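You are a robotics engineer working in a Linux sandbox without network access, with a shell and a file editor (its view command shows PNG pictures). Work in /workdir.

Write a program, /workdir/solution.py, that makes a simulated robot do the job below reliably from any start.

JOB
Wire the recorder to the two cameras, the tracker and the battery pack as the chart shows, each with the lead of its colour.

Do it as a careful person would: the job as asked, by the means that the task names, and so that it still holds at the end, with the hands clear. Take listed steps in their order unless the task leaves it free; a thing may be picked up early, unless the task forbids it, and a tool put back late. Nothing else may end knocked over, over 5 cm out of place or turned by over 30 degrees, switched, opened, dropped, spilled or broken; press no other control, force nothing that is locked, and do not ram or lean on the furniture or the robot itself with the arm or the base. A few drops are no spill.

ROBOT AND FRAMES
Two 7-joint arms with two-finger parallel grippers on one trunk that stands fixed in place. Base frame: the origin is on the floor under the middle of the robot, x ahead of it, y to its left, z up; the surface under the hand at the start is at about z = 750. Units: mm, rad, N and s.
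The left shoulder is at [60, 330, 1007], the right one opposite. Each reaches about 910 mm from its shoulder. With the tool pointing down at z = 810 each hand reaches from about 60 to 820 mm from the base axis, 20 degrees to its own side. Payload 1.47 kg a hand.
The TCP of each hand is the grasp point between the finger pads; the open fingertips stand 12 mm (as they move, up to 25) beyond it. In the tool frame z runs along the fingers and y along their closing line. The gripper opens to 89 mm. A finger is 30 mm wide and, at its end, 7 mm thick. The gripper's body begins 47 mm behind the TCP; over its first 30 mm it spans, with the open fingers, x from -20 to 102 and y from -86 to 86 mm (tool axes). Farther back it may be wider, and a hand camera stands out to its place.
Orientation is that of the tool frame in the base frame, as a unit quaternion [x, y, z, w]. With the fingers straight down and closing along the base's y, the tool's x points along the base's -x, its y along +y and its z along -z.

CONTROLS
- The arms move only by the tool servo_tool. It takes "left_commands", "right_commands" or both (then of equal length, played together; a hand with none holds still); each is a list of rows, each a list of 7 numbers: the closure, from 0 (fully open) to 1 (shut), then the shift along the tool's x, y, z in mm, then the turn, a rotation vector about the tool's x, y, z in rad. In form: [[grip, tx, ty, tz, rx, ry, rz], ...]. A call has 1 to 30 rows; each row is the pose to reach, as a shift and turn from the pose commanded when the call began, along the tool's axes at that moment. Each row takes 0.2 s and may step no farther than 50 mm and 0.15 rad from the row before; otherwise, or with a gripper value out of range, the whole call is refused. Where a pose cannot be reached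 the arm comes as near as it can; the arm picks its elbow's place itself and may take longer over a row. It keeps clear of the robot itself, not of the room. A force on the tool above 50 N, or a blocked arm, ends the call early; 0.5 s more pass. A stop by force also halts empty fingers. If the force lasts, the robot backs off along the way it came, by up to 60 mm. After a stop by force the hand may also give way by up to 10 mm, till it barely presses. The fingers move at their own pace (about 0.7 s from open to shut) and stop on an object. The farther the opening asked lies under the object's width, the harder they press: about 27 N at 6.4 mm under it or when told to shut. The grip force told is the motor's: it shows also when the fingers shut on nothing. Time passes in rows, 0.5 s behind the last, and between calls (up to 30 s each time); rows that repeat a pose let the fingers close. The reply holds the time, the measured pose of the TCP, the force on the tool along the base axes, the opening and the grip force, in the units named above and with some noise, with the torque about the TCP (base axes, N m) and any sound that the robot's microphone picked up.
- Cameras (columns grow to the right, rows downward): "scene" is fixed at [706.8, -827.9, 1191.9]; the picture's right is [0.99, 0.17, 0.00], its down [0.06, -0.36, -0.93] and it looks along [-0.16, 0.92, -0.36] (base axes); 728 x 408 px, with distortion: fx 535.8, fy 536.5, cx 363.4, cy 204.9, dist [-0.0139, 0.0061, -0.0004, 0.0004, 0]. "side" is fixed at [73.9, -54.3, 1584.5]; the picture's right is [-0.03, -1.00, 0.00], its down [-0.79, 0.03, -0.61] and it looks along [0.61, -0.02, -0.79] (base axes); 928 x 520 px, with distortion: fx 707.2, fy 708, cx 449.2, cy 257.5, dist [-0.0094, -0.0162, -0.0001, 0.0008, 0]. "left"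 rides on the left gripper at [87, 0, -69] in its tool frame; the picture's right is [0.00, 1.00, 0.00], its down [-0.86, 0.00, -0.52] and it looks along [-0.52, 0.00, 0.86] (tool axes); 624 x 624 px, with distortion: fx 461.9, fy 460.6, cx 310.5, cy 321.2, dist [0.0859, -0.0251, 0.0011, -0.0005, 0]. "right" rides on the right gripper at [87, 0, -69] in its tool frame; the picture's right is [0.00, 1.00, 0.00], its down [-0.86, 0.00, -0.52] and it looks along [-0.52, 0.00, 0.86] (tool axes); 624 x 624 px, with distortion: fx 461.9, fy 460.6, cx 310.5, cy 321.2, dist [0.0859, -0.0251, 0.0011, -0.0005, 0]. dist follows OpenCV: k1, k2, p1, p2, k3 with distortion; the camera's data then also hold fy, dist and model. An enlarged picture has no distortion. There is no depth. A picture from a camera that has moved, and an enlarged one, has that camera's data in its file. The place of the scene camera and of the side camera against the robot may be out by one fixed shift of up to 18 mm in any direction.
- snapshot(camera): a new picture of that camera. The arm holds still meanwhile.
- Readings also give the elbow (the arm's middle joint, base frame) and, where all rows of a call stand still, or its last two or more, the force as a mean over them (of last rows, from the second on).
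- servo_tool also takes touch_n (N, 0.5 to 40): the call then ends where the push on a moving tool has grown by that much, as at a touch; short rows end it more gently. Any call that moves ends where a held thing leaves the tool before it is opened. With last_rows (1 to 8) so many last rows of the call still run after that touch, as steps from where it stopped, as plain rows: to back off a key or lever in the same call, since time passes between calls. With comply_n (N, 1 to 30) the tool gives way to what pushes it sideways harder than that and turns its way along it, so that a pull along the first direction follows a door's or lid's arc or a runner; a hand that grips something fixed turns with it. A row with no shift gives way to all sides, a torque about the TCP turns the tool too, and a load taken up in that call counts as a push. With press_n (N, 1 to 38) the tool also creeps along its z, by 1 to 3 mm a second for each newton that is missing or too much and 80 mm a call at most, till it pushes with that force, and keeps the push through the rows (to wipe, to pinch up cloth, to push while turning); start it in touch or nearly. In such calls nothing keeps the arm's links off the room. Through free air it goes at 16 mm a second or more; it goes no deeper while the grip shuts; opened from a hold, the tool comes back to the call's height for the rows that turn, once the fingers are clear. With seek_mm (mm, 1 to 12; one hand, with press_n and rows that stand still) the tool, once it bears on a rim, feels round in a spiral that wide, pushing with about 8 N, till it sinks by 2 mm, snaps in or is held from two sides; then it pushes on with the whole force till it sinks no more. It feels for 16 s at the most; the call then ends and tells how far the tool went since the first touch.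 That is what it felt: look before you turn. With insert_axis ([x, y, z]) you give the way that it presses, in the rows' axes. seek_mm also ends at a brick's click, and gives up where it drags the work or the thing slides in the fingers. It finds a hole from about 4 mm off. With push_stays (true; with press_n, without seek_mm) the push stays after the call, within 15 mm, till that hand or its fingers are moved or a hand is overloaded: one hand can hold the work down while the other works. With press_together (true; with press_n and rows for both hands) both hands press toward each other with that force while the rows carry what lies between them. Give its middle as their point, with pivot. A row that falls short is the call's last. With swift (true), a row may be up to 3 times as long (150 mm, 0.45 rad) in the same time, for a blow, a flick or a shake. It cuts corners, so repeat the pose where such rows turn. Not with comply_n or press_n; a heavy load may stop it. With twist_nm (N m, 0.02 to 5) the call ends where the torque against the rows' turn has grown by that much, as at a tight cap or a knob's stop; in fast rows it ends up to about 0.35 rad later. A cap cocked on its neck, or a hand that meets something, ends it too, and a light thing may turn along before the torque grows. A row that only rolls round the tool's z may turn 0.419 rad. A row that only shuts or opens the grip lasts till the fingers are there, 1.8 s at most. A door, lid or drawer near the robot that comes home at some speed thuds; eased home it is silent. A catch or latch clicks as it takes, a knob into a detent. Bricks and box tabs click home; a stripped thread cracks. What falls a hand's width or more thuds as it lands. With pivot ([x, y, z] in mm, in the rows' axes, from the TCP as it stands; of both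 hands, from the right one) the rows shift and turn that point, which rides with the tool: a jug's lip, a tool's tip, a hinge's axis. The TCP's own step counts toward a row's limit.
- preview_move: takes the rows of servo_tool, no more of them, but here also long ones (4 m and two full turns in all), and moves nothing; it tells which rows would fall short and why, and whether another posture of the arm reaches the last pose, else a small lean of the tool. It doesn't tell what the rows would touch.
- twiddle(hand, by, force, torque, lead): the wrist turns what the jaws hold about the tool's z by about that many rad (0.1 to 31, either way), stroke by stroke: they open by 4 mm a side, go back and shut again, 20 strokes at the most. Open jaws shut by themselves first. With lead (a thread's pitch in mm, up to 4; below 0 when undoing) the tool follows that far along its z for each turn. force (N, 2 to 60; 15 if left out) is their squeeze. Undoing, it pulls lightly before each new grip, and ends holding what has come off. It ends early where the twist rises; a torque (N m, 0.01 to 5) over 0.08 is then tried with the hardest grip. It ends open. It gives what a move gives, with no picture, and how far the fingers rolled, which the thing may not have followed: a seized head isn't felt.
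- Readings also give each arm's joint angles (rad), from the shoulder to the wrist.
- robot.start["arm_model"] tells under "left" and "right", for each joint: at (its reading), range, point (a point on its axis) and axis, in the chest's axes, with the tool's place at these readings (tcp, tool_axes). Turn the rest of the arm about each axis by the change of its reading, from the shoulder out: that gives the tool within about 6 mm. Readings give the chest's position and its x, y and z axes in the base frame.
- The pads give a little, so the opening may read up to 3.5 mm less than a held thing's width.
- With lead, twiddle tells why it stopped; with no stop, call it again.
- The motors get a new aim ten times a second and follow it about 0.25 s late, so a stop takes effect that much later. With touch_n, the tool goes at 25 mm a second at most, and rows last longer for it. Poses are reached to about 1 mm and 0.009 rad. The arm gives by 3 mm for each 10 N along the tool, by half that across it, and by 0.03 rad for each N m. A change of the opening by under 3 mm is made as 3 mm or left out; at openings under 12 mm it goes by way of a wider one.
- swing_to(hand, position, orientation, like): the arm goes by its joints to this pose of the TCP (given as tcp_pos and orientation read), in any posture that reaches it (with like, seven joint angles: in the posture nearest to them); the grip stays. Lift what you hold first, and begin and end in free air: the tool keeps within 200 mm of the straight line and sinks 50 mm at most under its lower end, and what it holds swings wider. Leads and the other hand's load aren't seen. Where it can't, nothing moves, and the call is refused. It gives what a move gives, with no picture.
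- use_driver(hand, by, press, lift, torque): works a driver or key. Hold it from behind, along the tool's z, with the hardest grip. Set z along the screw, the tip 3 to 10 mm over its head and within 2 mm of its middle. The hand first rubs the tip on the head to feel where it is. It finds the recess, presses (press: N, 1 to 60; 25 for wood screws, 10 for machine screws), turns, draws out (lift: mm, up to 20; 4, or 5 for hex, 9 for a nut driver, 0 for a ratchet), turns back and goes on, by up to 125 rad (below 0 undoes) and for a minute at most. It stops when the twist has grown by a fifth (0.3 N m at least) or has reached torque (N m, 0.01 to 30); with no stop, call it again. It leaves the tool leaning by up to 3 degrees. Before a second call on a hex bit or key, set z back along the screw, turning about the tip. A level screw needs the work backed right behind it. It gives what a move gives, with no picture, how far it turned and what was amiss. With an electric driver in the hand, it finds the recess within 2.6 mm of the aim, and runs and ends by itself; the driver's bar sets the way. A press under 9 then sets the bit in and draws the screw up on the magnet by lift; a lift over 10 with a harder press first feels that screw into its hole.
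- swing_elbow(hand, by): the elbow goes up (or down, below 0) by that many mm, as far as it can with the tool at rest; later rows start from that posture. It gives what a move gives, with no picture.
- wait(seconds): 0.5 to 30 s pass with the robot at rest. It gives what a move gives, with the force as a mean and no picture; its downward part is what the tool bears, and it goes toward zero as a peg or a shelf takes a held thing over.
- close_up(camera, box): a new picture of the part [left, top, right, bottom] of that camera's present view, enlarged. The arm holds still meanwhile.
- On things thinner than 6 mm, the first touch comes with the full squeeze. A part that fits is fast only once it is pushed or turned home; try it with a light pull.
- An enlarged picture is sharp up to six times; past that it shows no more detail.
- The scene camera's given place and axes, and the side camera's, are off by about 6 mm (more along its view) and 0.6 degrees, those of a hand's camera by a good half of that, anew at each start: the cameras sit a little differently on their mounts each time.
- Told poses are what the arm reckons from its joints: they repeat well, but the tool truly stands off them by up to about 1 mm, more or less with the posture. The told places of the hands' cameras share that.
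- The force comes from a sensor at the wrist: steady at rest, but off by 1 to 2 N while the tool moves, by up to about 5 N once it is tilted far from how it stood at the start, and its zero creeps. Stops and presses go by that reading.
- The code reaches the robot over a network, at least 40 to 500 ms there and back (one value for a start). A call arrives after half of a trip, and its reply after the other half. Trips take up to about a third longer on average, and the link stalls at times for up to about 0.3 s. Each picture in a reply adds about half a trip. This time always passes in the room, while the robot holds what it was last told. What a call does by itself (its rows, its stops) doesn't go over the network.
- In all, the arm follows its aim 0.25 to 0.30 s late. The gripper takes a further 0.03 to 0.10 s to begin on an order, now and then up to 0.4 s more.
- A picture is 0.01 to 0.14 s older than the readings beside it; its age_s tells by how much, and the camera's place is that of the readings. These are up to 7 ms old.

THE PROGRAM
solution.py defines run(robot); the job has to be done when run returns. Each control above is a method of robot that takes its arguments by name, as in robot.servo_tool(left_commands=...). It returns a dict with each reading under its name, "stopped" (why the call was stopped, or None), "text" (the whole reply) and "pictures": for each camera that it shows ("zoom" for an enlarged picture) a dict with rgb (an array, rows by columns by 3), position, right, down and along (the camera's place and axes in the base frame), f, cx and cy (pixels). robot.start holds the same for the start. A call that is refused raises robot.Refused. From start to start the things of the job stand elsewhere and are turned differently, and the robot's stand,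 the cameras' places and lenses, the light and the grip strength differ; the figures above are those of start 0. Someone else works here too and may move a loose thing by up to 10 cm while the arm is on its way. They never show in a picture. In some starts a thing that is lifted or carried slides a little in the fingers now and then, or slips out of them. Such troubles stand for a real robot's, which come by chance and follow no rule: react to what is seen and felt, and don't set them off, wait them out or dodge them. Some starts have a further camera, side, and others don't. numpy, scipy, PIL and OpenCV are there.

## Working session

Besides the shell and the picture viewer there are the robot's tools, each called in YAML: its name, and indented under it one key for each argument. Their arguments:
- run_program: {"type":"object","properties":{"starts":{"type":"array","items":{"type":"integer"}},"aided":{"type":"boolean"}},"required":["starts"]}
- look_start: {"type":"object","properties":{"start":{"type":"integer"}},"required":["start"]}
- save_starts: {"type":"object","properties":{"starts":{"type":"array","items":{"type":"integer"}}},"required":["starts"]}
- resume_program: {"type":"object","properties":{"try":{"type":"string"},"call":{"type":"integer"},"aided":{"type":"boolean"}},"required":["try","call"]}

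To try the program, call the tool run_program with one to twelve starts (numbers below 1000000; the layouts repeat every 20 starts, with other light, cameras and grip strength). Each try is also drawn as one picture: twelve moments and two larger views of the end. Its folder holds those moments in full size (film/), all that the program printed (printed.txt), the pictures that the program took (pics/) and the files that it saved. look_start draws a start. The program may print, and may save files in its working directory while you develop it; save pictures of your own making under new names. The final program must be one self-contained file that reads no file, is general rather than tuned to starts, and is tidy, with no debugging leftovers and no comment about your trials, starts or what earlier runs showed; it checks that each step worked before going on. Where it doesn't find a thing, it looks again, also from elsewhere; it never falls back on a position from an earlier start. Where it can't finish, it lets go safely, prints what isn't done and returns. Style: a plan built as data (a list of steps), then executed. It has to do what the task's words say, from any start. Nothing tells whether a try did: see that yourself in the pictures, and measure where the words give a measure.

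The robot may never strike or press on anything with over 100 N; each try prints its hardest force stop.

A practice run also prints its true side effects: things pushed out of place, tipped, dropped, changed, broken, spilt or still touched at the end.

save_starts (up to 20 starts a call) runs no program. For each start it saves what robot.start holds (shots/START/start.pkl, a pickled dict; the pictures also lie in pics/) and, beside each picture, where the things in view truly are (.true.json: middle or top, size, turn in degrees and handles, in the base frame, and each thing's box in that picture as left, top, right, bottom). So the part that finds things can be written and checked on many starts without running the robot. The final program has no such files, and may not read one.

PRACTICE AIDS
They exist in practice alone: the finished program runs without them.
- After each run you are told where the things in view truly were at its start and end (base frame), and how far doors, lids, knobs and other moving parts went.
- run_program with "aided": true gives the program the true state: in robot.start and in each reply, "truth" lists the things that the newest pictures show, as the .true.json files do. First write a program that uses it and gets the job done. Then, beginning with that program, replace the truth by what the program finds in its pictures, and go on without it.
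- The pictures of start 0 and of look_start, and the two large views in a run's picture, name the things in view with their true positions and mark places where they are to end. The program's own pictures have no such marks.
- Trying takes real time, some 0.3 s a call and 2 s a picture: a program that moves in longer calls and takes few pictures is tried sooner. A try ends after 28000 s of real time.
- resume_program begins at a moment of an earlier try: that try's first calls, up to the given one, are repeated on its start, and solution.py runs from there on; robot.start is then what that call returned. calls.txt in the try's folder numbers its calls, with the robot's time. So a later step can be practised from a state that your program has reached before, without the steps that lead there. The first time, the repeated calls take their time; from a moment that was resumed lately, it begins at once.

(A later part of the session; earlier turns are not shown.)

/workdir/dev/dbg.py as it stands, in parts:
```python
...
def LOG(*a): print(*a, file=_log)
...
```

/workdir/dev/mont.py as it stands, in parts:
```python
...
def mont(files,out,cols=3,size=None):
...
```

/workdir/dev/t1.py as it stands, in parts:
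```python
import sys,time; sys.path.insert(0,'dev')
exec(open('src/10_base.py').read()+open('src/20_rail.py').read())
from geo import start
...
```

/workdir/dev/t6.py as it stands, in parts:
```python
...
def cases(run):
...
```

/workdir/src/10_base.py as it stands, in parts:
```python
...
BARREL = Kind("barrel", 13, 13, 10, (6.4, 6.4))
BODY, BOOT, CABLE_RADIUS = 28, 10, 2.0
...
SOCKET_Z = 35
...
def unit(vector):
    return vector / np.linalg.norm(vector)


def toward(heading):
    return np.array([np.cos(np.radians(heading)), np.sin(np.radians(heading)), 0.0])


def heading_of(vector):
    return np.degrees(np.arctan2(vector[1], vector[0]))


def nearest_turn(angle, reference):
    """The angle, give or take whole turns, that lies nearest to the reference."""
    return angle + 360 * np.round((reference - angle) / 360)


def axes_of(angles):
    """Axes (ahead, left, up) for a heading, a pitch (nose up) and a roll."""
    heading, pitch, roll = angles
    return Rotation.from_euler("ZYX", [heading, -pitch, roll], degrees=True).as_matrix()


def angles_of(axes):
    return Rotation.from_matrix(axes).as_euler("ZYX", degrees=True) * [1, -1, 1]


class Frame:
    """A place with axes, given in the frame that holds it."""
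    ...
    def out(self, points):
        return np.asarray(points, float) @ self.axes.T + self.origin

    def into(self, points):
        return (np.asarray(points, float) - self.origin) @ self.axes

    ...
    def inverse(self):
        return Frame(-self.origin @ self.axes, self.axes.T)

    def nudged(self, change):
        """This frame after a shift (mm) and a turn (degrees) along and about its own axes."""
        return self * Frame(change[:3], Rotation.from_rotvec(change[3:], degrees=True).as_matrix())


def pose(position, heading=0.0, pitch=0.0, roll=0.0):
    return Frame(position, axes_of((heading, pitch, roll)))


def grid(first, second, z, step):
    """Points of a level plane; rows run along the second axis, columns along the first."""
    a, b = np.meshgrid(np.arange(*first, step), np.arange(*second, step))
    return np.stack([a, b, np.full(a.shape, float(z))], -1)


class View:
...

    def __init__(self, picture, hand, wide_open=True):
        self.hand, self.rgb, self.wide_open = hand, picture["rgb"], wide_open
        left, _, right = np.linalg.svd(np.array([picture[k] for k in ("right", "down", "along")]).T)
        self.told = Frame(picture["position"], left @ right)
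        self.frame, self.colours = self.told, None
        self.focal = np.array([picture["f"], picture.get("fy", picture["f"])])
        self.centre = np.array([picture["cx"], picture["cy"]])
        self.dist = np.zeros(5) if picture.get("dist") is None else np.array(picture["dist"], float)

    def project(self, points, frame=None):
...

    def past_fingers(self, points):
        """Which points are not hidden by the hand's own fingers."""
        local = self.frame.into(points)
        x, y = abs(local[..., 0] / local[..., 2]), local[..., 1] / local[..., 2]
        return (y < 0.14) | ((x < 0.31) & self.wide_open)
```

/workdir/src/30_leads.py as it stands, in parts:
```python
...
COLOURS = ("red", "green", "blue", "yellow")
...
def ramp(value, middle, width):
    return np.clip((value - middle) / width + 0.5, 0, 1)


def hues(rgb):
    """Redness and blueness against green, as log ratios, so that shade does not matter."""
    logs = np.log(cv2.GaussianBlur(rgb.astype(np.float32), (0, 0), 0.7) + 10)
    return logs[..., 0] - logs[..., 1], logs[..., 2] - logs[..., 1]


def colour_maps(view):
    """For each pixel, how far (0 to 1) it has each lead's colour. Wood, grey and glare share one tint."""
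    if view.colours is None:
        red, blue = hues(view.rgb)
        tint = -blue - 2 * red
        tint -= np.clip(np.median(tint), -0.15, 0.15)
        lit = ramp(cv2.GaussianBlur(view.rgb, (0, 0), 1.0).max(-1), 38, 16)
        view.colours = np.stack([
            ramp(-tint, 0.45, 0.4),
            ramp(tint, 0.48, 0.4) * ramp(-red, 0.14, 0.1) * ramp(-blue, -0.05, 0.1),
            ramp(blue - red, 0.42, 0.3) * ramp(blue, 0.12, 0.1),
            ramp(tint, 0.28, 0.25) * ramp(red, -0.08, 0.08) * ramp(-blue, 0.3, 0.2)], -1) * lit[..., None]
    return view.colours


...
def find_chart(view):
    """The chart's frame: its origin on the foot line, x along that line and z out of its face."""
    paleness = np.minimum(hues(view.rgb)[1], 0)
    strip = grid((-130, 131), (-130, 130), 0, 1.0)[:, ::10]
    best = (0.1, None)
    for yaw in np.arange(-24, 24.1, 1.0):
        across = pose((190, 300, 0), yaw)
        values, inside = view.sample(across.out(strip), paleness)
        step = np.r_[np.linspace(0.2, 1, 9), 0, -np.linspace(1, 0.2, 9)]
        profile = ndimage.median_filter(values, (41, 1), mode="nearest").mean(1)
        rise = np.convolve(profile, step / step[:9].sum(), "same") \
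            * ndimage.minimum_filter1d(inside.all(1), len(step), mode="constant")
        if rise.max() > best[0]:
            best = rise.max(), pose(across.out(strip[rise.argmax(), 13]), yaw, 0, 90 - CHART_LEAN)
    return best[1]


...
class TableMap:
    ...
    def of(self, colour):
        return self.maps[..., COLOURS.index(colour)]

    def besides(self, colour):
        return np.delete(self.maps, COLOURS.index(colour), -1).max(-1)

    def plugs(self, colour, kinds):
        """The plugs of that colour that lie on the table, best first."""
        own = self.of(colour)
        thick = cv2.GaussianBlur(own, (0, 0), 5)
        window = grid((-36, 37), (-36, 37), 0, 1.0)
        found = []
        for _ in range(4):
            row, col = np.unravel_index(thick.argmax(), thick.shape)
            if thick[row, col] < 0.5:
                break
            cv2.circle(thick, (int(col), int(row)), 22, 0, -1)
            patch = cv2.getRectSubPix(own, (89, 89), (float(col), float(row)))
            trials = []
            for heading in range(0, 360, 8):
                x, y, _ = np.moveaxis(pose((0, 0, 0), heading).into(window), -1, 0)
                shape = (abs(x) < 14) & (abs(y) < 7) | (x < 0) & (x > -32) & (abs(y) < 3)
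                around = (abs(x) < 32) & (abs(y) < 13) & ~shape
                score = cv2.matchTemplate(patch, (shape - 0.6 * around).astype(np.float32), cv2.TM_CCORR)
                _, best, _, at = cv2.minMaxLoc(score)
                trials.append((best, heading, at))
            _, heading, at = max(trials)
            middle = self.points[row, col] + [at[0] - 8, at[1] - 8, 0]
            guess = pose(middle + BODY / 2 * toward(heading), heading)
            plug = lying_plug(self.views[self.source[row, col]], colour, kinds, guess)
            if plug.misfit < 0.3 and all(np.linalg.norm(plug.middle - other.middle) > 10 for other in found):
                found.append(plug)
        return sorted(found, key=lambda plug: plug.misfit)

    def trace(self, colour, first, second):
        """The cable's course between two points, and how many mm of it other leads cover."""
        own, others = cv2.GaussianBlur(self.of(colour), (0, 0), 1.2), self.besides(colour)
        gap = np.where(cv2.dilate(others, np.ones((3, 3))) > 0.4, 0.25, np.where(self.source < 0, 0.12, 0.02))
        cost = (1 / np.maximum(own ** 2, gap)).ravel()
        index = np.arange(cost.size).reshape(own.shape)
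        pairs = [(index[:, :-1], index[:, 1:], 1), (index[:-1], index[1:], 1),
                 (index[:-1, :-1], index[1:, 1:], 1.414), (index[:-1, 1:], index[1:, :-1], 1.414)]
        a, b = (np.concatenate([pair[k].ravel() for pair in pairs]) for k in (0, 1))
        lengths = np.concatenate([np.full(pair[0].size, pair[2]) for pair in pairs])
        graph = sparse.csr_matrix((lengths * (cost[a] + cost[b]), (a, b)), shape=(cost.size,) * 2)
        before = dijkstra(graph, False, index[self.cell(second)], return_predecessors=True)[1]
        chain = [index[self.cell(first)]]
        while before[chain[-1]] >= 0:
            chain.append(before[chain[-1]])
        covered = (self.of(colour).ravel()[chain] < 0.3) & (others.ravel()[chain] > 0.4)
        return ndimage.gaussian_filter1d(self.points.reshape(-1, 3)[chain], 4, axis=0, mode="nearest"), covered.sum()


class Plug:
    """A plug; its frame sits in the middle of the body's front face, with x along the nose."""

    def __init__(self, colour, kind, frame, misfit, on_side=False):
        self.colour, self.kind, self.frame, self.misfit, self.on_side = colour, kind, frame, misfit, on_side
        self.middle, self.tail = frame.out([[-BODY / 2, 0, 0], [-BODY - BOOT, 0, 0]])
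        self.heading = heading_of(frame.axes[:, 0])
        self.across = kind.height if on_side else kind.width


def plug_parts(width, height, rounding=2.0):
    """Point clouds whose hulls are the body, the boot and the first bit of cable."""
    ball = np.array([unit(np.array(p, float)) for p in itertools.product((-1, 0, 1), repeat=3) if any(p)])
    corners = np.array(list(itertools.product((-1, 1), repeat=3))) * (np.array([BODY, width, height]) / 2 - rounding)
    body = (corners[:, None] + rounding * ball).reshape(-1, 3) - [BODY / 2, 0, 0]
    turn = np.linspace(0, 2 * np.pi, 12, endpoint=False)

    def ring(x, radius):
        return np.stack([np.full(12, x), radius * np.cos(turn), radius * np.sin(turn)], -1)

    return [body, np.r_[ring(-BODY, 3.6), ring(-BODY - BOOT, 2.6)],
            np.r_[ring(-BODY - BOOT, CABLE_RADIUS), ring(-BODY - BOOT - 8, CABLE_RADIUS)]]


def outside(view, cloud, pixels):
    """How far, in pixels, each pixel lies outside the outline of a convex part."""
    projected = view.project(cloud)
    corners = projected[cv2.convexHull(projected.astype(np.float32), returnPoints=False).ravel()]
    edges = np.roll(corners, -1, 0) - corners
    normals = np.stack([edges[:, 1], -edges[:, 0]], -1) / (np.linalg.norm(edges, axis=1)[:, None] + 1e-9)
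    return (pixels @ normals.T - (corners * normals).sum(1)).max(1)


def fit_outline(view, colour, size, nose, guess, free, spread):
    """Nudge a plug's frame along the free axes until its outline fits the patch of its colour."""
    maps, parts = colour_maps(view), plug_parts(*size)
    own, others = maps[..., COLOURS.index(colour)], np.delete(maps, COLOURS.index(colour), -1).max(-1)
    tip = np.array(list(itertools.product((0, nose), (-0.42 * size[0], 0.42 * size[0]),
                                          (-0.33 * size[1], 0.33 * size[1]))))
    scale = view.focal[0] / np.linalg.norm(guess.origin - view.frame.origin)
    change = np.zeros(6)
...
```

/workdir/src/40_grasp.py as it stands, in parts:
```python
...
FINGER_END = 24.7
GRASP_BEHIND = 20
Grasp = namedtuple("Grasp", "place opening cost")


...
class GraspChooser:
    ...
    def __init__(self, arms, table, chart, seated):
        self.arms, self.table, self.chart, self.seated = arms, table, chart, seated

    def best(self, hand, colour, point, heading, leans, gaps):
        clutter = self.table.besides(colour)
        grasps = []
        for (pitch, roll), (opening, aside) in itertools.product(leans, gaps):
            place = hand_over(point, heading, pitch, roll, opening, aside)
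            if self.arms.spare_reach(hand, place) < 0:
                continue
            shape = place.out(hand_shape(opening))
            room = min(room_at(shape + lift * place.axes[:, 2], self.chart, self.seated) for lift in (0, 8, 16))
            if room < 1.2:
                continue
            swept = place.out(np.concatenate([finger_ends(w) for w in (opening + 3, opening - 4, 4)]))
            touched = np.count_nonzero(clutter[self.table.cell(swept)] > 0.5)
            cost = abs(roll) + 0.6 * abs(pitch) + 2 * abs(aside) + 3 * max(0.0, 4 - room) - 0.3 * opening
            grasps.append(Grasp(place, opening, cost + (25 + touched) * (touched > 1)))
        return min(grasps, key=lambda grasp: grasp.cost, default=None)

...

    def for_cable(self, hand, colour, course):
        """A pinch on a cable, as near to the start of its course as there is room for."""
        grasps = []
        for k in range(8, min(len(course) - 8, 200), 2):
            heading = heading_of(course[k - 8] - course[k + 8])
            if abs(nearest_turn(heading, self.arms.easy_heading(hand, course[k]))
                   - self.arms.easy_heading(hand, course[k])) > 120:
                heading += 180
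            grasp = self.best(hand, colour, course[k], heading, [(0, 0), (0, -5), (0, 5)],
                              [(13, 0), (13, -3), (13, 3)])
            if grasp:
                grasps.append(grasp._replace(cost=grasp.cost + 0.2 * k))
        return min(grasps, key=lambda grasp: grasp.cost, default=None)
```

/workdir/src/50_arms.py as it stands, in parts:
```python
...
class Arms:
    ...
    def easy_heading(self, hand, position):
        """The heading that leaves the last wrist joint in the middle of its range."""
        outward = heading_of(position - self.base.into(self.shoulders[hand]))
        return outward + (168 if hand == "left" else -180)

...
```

```bash
cd /workdir && cp -r src /tmp/src_011 && python3 - <<'EOF'
import re
def sub(f,a,b):
    s=open(f).read(); assert s.count(a)==1,(f,a,s.count(a)); open(f,'w').write(s.replace(a,b))

# --- base
sub('src/10_base.py','''    def __init__(self, picture, hand, wide_open=True):
        self.hand, self.rgb, self.wide_open = hand, picture["rgb"], wide_open
''','''    def __init__(self, picture, hand, wide_open=True, darkest=38):
        self.hand, self.rgb, self.wide_open, self.darkest = hand, picture["rgb"], wide_open, darkest
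''')
sub('src/10_base.py','''def axes_of(angles):''','''def turn_between(first, second):
    return abs(nearest_turn(first, second) - second)


def axes_of(angles):''')
sub('src/10_base.py','''    def past_fingers(self, points):''','''    def scale_at(self, point):
        """Pixels to the millimetre."""
        return self.focal[0] / np.linalg.norm(point - self.frame.origin)

    def at_height(self, point, z):
        """The point at that height on the same line of sight."""
        camera = self.frame.origin
        return camera + (point - camera) * (z - camera[2]) / (point[2] - camera[2])

    def past_fingers(self, points):''')

# --- leads
f='src/30_leads.py'
sub(f,"1.0).max(-1), 38, 16)","1.0).max(-1), view.darkest, 0.42 * view.darkest)")
sub(f,'''    def plugs(self, colour, kinds):
        """The plugs of that colour that lie on the table, best first."""''','''    def plugs(self, colour, kinds, seated):
        """The plugs of that colour that lie on the table, best first."""''')
sub(f,'''            guess = pose(middle + BODY / 2 * toward(heading), heading)
            plug = lying_plug(self.views[self.source[row, col]], colour, kinds, guess)
''','''            view = self.views[self.source[row, col]]
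            if any(np.linalg.norm(view.at_height(middle, SOCKET_Z) - [s.u, -BODY / 2, SOCKET_Z]) < 14 for s in seated):
                continue
            plug = lying_plug(view, colour, kinds, pose(middle + BODY / 2 * toward(heading), heading))
''')
sub(f,'''    def trace(self, colour, first, second):
        """The cable's course between two points, and how many mm of it other leads cover."""''','''    def cable(self, colour):
        """Points of that lead's cable, away from its plugs."""
        own = self.of(colour)
        bulk = ndimage.maximum_filter(cv2.GaussianBlur(own, (0, 0), 5) > 0.5, 45)
        return self.points[(own > 0.6) & ~bulk]

    def covers(self, colour, first, second):
        """How many mm of the cable between two points each other lead covers."""''')
sub(f,'''        covered = (self.of(colour).ravel()[chain] < 0.3) & (others.ravel()[chain] > 0.4)
        return ndimage.gaussian_filter1d(self.points.reshape(-1, 3)[chain], 4, axis=0, mode="nearest"), covered.sum()
''','''        shown = self.maps.reshape(-1, len(COLOURS))[chain]
        return dict(zip(COLOURS, (shown[shown[:, COLOURS.index(colour)] < 0.3] > 0.4).sum(0)))
''')
s=open(f).read()
s=s[:s.index('class Plug:')]+'''class Plug:
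    """A plug; its frame sits in the middle of the body's front face, with x along the nose."""

    def __init__(self, colour, kind, frame, on_side=False, misfit=0.0):
        self.colour, self.kind, self.frame, self.on_side, self.misfit = colour, kind, frame, on_side, misfit
        self.tip, self.middle, self.tail = frame.out([[x, 0, 0] for x in (kind.nose, -BODY / 2, -BODY - BOOT)])
        self.heading = heading_of(frame.axes[:, 0])
        self.across, self.tall = (kind.height, kind.width) if on_side else (kind.width, kind.height)

    def at(self, frame, misfit=0.0):
        return Plug(self.colour, self.kind, frame, self.on_side, misfit)


def box_corners(*spans):
    return np.array(list(itertools.product(*spans)), float)


def plug_parts(plug, rounding=2.0):
    """Point clouds whose hulls are the body, the boot and the first bit of cable."""
    ball = np.array([unit(p) for p in box_corners(*[(-1, 0, 1)] * 3) if p.any()])
    corners = box_corners(*[(-1, 1)] * 3) * (np.array([BODY, plug.across, plug.tall]) / 2 - rounding)
    body = (corners[:, None] + rounding * ball).reshape(-1, 3) - [BODY / 2, 0, 0]
    turn = np.linspace(0, 2 * np.pi, 12, endpoint=False)

    def ring(x, radius):
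        return np.stack([np.full(12, x), radius * np.cos(turn), radius * np.sin(turn)], -1)

    return [body, np.r_[ring(-BODY, 3.6), ring(-BODY - BOOT, 2.6)],
            np.r_[ring(-BODY - BOOT, CABLE_RADIUS), ring(-BODY - BOOT - 8, CABLE_RADIUS)]]


def outside(view, cloud, pixels):
    """How far, in pixels, each pixel lies outside the outline of a convex part."""
    projected = view.project(cloud)
    corners = projected[cv2.convexHull(projected.astype(np.float32), returnPoints=False).ravel()]
    edges = np.roll(corners, -1, 0) - corners
    normals = np.stack([edges[:, 1], -edges[:, 0]], -1) / (np.linalg.norm(edges, axis=1)[:, None] + 1e-9)
    return (pixels @ normals.T - (corners * normals).sum(1)).max(1)


def fit_outline(view, plug, spreads, held=False):
    """The plug, nudged along the axes that have a spread until its outline fits the patch of its colour.

    The pads mirror a held plug, so only the strip between them counts then."""
    maps, parts, index = colour_maps(view), plug_parts(plug), COLOURS.index(plug.colour)
    own, others = maps[..., index], np.delete(maps, index, -1).max(-1)
    section = np.array([1, plug.across / 2, plug.tall / 2])
    nose = box_corners((0, plug.kind.nose), (-0.84, 0.84), (-0.66, 0.66)) * section
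    strip = box_corners((-BODY - BOOT - 4, 8), (-0.8, 0.8), (-1, 1)) * section
    scale, free = view.scale_at(plug.middle), np.flatnonzero(spreads)

    def placed(values):
        change = np.zeros(6)
        change[free] = values[:-1]
        return plug.frame.nudged(change)

    def outline(frame, pixels):
        return np.min([outside(view, frame.out(part), pixels) for part in parts], axis=0)

    values, misfit = np.zeros(len(free) + 1), 1.0
    for blur in np.maximum(0.8, scale * np.array([2.5, 0.8, 0.2] if held else [1.5, 0.2])):
        frame = placed(values)
        shown = view.project(frame.out(np.r_[parts[0], parts[1]]))
        low = np.maximum(shown.min(0) - 4 * blur - scale, 0)
        high = np.minimum(shown.max(0) + 4 * blur + scale, np.array(own.shape[::-1]) - 1)
        if (high - low).min() < 4:
            return plug.at(frame, 1.0)
        stride = max(1, int(blur * 0.8))
        pixels = grid((int(low[0]), high[0]), (int(low[1]), high[1]), 0, stride)[..., :2].reshape(-1, 2)
        pixels = pixels[abs(outline(frame, pixels)) < 3 * blur + scale]
        cells = tuple(pixels.astype(int).T[::-1])
        weight = 1 - cv2.GaussianBlur(others, (0, 0), blur)[cells]
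        if frame.into(view.frame.origin)[0] > 0:
            weight = weight * ramp(outside(view, frame.out(nose), pixels), blur, 2 * blur)
        if held:
            weight = weight * (outside(view, frame.out(strip), pixels) < 0)
        seen = cv2.GaussianBlur(own, (0, 0), blur * 0.7)[cells]
        if weight.sum() < 20:
            return plug.at(frame, 1.0)
        weight *= 40 / np.sqrt(len(pixels))

        def errors(values):
            inside = 0.5 - 0.5 * np.tanh((outline(placed(values), pixels) - values[-1]) / blur)
            return np.r_[weight * (inside - seen), values / np.r_[np.array(spreads)[free], 0.3]]

        fit = least_squares(lambda shifted: errors(shifted - 10), values + 10, diff_step=1e-3, xtol=1e-3, max_nfev=20)
        values = fit.x - 10
        misfit = np.sqrt((fit.fun[:-len(values)] ** 2).sum() / (weight ** 2).sum())
    return plug.at(placed(values), misfit)


def lying_plug(view, colour, kinds, guess):
    """The plug, flat or on its side, that best fits the picture near the guess."""
    plugs = []
    for kind, on_side in itertools.product(sorted(set(kinds)), (False, True)):
        if not (on_side and kind is BARREL):
            plug = Plug(colour, kind, guess, on_side)
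            lying = plug.at(Frame(view.at_height(guess.origin, plug.tall / 2), guess.axes))
            plugs.append(fit_outline(view, lying, [10, 10, 0, 0, 0, 30]))
    return min(plugs, key=lambda plug: plug.misfit * (1.3 if plug.on_side else 1))


def seen_in_socket(view, socket, colour):
    """Whether the picture shows a plug of that colour in the socket."""
    plug = Plug(colour, socket.kind, pose((socket.u, 0, SOCKET_Z), 90))
    fitted = fit_outline(view, plug, [5, 2, 0, 0, 0, 3])
    LOG('SOCKET', socket.name, fitted.frame.origin, fitted.heading, fitted.misfit)  #dev
    return fitted.misfit < 0.45 and np.linalg.norm(fitted.frame.origin - plug.frame.origin) < 6

'''
open(f,'w').write(s)

# --- grasps
f='src/40_grasp.py'
s=open(f).read()
s=s[:s.index('    def for_cable')]+'''    def for_cable(self, hand, colour, near):
        """A pinch on a lead's cable, as close to a point as there is room for."""
        cable = self.table.cable(colour)
        grasps = []
        for point in cable[np.argsort(np.linalg.norm(cable - near, axis=1))][:800:16]:
            around = cable[np.linalg.norm(cable - point, axis=1) < 14]
            if len(around) < 40:
                continue
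            middle = around.mean(0)
            heading = heading_of(np.linalg.svd(around - middle, full_matrices=False)[2][0])
            if turn_between(heading, self.arms.easy_heading(hand, middle)) > 90:
                heading += 180
            grasp = self.best(hand, colour, middle, heading, [(0, 0), (0, -5), (0, 5)], [(14, 0), (14, -3), (14, 3)])
            if grasp:
                grasps.append(grasp._replace(cost=grasp.cost + 0.2 * np.linalg.norm(middle - near)))
        return min(grasps, key=lambda grasp: grasp.cost, default=None)

'''
open(f,'w').write(s)
sub(f,'''        clutter = self.table.besides(colour)
        grasps = []
''','''        if turn_between(heading, self.arms.easy_heading(hand, point)) > WRIST_TURN:
            return None
        clutter = self.clutter[colour]
        grasps = []
''')
sub(f,'''        self.arms, self.table, self.chart, self.seated = arms, table, chart, seated
''','''        self.arms, self.table, self.chart, self.seated = arms, table, chart, seated
        self.clutter = {colour: table.besides(colour) for colour in COLOURS}
''')
sub(f,'GRASP_BEHIND = 20\n','GRASP_BEHIND = 20\nWRIST_TURN = 145\n')
EOF
cat > dev/t7.py <<'EOF'
exec(open('/workdir/dev/t6.py').read().split("if __name__")[0])
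def ends(view, plug):
    return view.project(np.array([plug.frame.origin, plug.frame.out([-BODY,0,0])]))[:,1]/view.scale_at(plug.middle)
def sil(view, plug):
    b=view.project(plug.frame.out(plug_parts(plug)[0]))[:,1]; return np.array([b.min(),b.max()])/10
for run in ('runs/011_start3','runs/011_start8'):
    for k,(hand,colour,kind,fr,v) in enumerate(cases(run)):
        v.darkest=int(sys.argv[1])
        if k%2==0:
            p0=Plug(colour,kind,fr); flat=fit_outline(v,p0,[6,1,0,0,0,1],True)
            ref=fit_outline(v,flat,[1.5,1,1.5,0,4,1],True); d=fr.inverse()*flat.frame; e=flat.frame.inverse()*ref.frame
            print(hand[0],colour[:3],kind.name[:5].ljust(5),'flat',d.origin,round(flat.misfit,2),'ref',e.origin,round(angles_of(e.axes)[1],1),round(ref.misfit,2),end=' | '); v0=v
        else:
            now=fit_outline(v,flat,[1.5,1,1.5,0,4,1],True); e=ref.frame.inverse()*now.frame
            print(e.origin,round(angles_of(e.axes)[1],1),round(now.misfit,2),(sil(v,now)-sil(v,ref)))
EOF
time python3 dev/t7.py 14
```

```text
l blu USB-C flat [-0.22 -0.68  0.  ] 0.26 ref [-0.05 -0.08 -0.36] -3.2 0.27 | [-0.02  0.05 -0.  ] 0.9 0.22 [-0.24 -0.08]
r blu USB-A flat [-1.77  0.02  0.  ] 0.13 ref [ 0.42  0.13 -0.29] -1.7 0.13 | [-0.02 -0.05 -0.01] 0.2 0.12 [ 0.02 -0.05]
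l gre barre flat [-1.05 -0.73  0.  ] 0.11 ref [ 0.62 -0.   -0.5 ] 0.5 0.1 | [ 0.03  0.09 -0.04] 0.1 0.11 [-0.03 -0.02]
r gre barre flat [-1.84 -0.1   0.  ] 0.14 ref [ 0.64  0.04 -0.44] -2.5 0.12 | [ 0.02 -0.06 -0.  ] 0.1 0.12 [-0.02 -0.06]
l red USB-A flat [-0.54 -0.73  0.  ] 0.1 ref [ 0.11 -0.06 -0.13] -0.1 0.09 | [-0.13  0.1   0.03] -0.1 0.1 [-0.06 -0.06]
r red USB-C flat [-0.43 -0.15  0.  ] 0.13 ref [ 0.54 -0.07 -0.27] -1.8 0.12 | [0.   0.02 0.03] -0.1 0.11 [0.02 0.03]
l yel netwo flat [-0.65 -0.67 -0.  ] 0.11 ref [ 0.66  0.02 -0.45] 1.0 0.1 | [ 0.01  0.05 -0.09] -0.0 0.11 [-0.05 -0.06]
r yel netwo flat [-1.11  0.03  0.  ] 0.15 ref [ 0.47  0.15 -0.33] -1.9 0.14 | [ 0.52  0.13 -0.1 ] -0.6 0.31 [-0.44 -0.27]
l blu USB-C flat [-0.49 -0.17  0.  ] 0.3 ref [-1.43  0.6   0.13] -11.9 0.29 | [ 1.46 -0.67 -0.41] 9.1 0.17 [-2.14 -0.14]
r blu USB-A flat [-0.77 -0.02  0.  ] 0.16 ref [ 0.08  0.03 -0.19] -0.6 0.16 | [-0.15 -0.17  0.07] 0.4 0.14 [0.14 0.07]
l gre barre flat [-1.16 -0.26  0.  ] 0.12 ref [ 0.65  0.   -0.62] 0.1 0.11 | [-0.12  0.11  0.07] 0.0 0.12 [-0.07 -0.03]
r gre barre flat [-0.19 -0.12  0.  ] 0.12 ref [ 0.03 -0.03 -0.17] -0.5 0.13 | [ 0.02 -0.13  0.06] 0.1 0.12 [-0.01  0.02]
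l red USB-A flat [ 0.08 -0.34  0.  ] 0.1 ref [ 0.18 -0.03 -0.18] -0.0 0.1 | [-0.3   0.2   0.04] -0.8 0.12 [-0.02 -0.13]
r red USB-C flat [-1.68 -0.18  0.  ] 0.13 ref [ 0.5  -0.1  -0.24] -1.6 0.12 | [-0.08 -0.05  0.09] 0.1 0.12 [0.1  0.08]
l yel netwo flat [-0.08 -0.21 -0.  ] 0.13 ref [ 0.73 -0.06 -0.65] 0.4 0.12 | [-0.03  0.07 -0.03] 0.1 0.13 [-0.05 -0.06]
r yel netwo flat [ 0.06 -0.05  0.  ] 0.13 ref [ 0.3   0.08 -0.3 ] -1.4 0.12 | [ 0.28  0.08 -0.1 ] -0.3 0.19 [-0.25 -0.2 ]
real	0m37.470s
user	1m6.024s
sys	0m0.526s
```

```bash
cd /workdir && python3 - <<'EOF'
def sub(f,a,b):
    s=open(f).read(); assert s.count(a)==1,(f,a,s.count(a)); open(f,'w').write(s.replace(a,b))
f='src/30_leads.py'
sub(f,'def hues(rgb):','def hues(view):')
sub(f,'cv2.GaussianBlur(rgb.astype(np.float32), (0, 0), 0.7) + 10)','cv2.GaussianBlur(view.rgb.astype(np.float32), (0, 0), 0.7) + 0.26 * view.darkest)')
sub(f,'red, blue = hues(view.rgb)','red, blue = hues(view)')
sub(f,'hues(view.rgb)[1]','hues(view)[1]')
EOF
python3 dev/t7.py 12 | grep -v "gre\|red"; python3 - <<'EOF'
exec(open('/workdir/dev/t6.py').read().split("if __name__")[0])
ims=[]
for run in ('runs/011_start3','runs/011_start8'):
  for hand,colour,kind,fr,v in cases(run):
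    if (colour,hand) in (('blue','left'),('yellow','right')):
        v.darkest=12
        ims.append(np.clip((v.rgb/255.)**.55*255,0,255).astype(np.uint8)[80:500,180:440]); ims.append((np.repeat(colour_maps(v)[...,COLOURS.index(colour)][...,None],3,2)*255).astype(np.uint8)[80:500,180:440])
mont(ims,'v/b.png',8,170)
EOF
```

```text
l blu USB-C flat [-0.22 -0.68 -0.  ] 0.26 ref [-0.04 -0.09 -0.37] -3.2 0.27 | [-0.04  0.06  0.01] 0.8 0.22 [-0.22 -0.08]
r blu USB-A flat [-1.77  0.02 -0.  ] 0.13 ref [ 0.42  0.13 -0.29] -1.7 0.13 | [-0.02 -0.05 -0.01] 0.2 0.12 [ 0.02 -0.05]
l yel netwo flat [-0.65 -0.67  0.  ] 0.11 ref [ 0.66  0.02 -0.45] 1.0 0.1 | [ 0.01  0.05 -0.09] -0.0 0.11 [-0.05 -0.06]
r yel netwo flat [-1.11  0.03  0.  ] 0.15 ref [ 0.47  0.15 -0.34] -1.9 0.14 | [ 0.52  0.14 -0.09] -0.6 0.31 [-0.43 -0.27]
l blu USB-C flat [-0.49 -0.18  0.  ] 0.3 ref [-1.41  0.6   0.12] -11.8 0.29 | [ 1.41 -0.67 -0.4 ] 8.9 0.16 [-2.09 -0.14]
r blu USB-A flat [-0.77 -0.02  0.  ] 0.16 ref [ 0.08  0.03 -0.19] -0.6 0.15 | [-0.15 -0.16  0.07] 0.4 0.14 [0.14 0.07]
l yel netwo flat [-0.08 -0.21  0.  ] 0.13 ref [ 0.73 -0.02 -0.65] 0.4 0.12 | [-0.03  0.03 -0.02] 0.1 0.13 [-0.06 -0.06]
r yel netwo flat [ 0.06 -0.05  0.  ] 0.13 ref [ 0.3   0.08 -0.3 ] -1.4 0.12 | [ 0.29  0.08 -0.1 ] -0.3 0.19 [-0.26 -0.2 ]
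```

View /workdir/v/b.png

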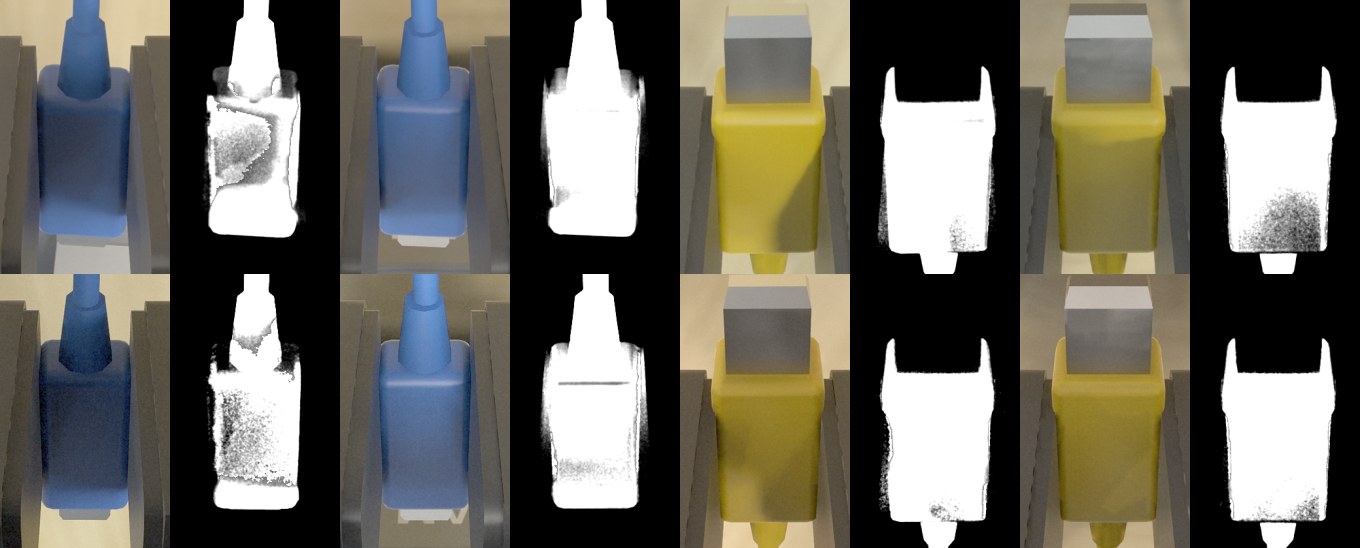

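```bash
cd /workdir && sed -i 's/v.darkest=int(sys.argv\[1\])/v.darkest=int(sys.argv[1]); v.colours=None/' dev/t7.py && python3 dev/t7.py 12
```

```text
l blu USB-C flat [-0.24 -0.69  0.  ] 0.22 ref [ 0.23 -0.16 -0.44] -1.5 0.22 | [-0.13  0.08  0.01] -0.1 0.19 [-0.05 -0.09]
r blu USB-A flat [-1.78  0.    0.  ] 0.13 ref [ 0.45  0.13 -0.28] -1.7 0.12 | [-0.04 -0.04  0.  ] 0.2 0.12 [ 0.04 -0.04]
l gre barre flat [-1.05 -0.72 -0.  ] 0.09 ref [ 0.58 -0.   -0.46] 0.5 0.09 | [-0.07  0.02  0.03] 0.0 0.09 [-0.04 -0.03]
r gre barre flat [-1.87 -0.13  0.  ] 0.13 ref [ 0.61  0.03 -0.43] -2.4 0.11 | [-0.01 -0.04 -0.05] 0.1 0.1 [-0.01 -0.06]
l red USB-A flat [-0.54 -0.73  0.  ] 0.09 ref [ 0.09 -0.06 -0.1 ] -0.0 0.09 | [-0.14  0.1   0.04] -0.1 0.1 [-0.07 -0.06]
r red USB-C flat [-0.45 -0.14  0.  ] 0.12 ref [ 0.55 -0.07 -0.25] -1.8 0.1 | [0.   0.02 0.01] -0.1 0.11 [0.01 0.03]
l yel netwo flat [-0.65 -0.67  0.  ] 0.1 ref [ 0.6   0.01 -0.39] 1.0 0.1 | [ 0.02  0.06 -0.1 ] -0.0 0.11 [-0.05 -0.06]
r yel netwo flat [-1.17 -0.03  0.  ] 0.14 ref [ 0.45  0.12 -0.32] -1.9 0.13 | [ 0.31  0.11 -0.13] -0.5 0.2 [-0.29 -0.19]
l blu USB-C flat [-0.51 -0.32  0.  ] 0.26 ref [-0.61  0.34 -0.25] -7.1 0.26 | [ 0.51 -0.32 -0.19] 4.3 0.15 [-1.01 -0.09]
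r blu USB-A flat [-0.84 -0.08  0.  ] 0.13 ref [ 0.04 -0.01 -0.21] -0.6 0.12 | [-0.09 -0.1   0.09] 0.3 0.14 [0.1  0.04]
l gre barre flat [-1.16 -0.24  0.  ] 0.1 ref [ 0.58  0.01 -0.55] 0.1 0.09 | [-0.14  0.06  0.09] 0.0 0.1 [-0.07 -0.03]
r gre barre flat [-0.22 -0.13  0.  ] 0.11 ref [ 0.02 -0.04 -0.18] -0.5 0.11 | [-0.02 -0.1   0.06] 0.1 0.11 [0.03 0.03]
l red USB-A flat [ 0.08 -0.32 -0.  ] 0.09 ref [ 0.1  -0.02 -0.1 ] -0.0 0.09 | [-0.26  0.19 -0.  ] -0.8 0.12 [-0.03 -0.13]
r red USB-C flat [-1.71 -0.16 -0.  ] 0.12 ref [ 0.45 -0.11 -0.27] -1.6 0.11 | [-0.02 -0.04  0.11] 0.1 0.11 [0.07 0.06]
l yel netwo flat [-0.07 -0.23  0.  ] 0.12 ref [ 0.67 -0.02 -0.58] 0.4 0.11 | [-0.04  0.03 -0.01] 0.1 0.13 [-0.06 -0.06]
r yel netwo flat [-0.01 -0.1   0.  ] 0.12 ref [ 0.28  0.06 -0.33] -1.5 0.11 | [ 0.13  0.04 -0.07] -0.1 0.15 [-0.12 -0.12]
```

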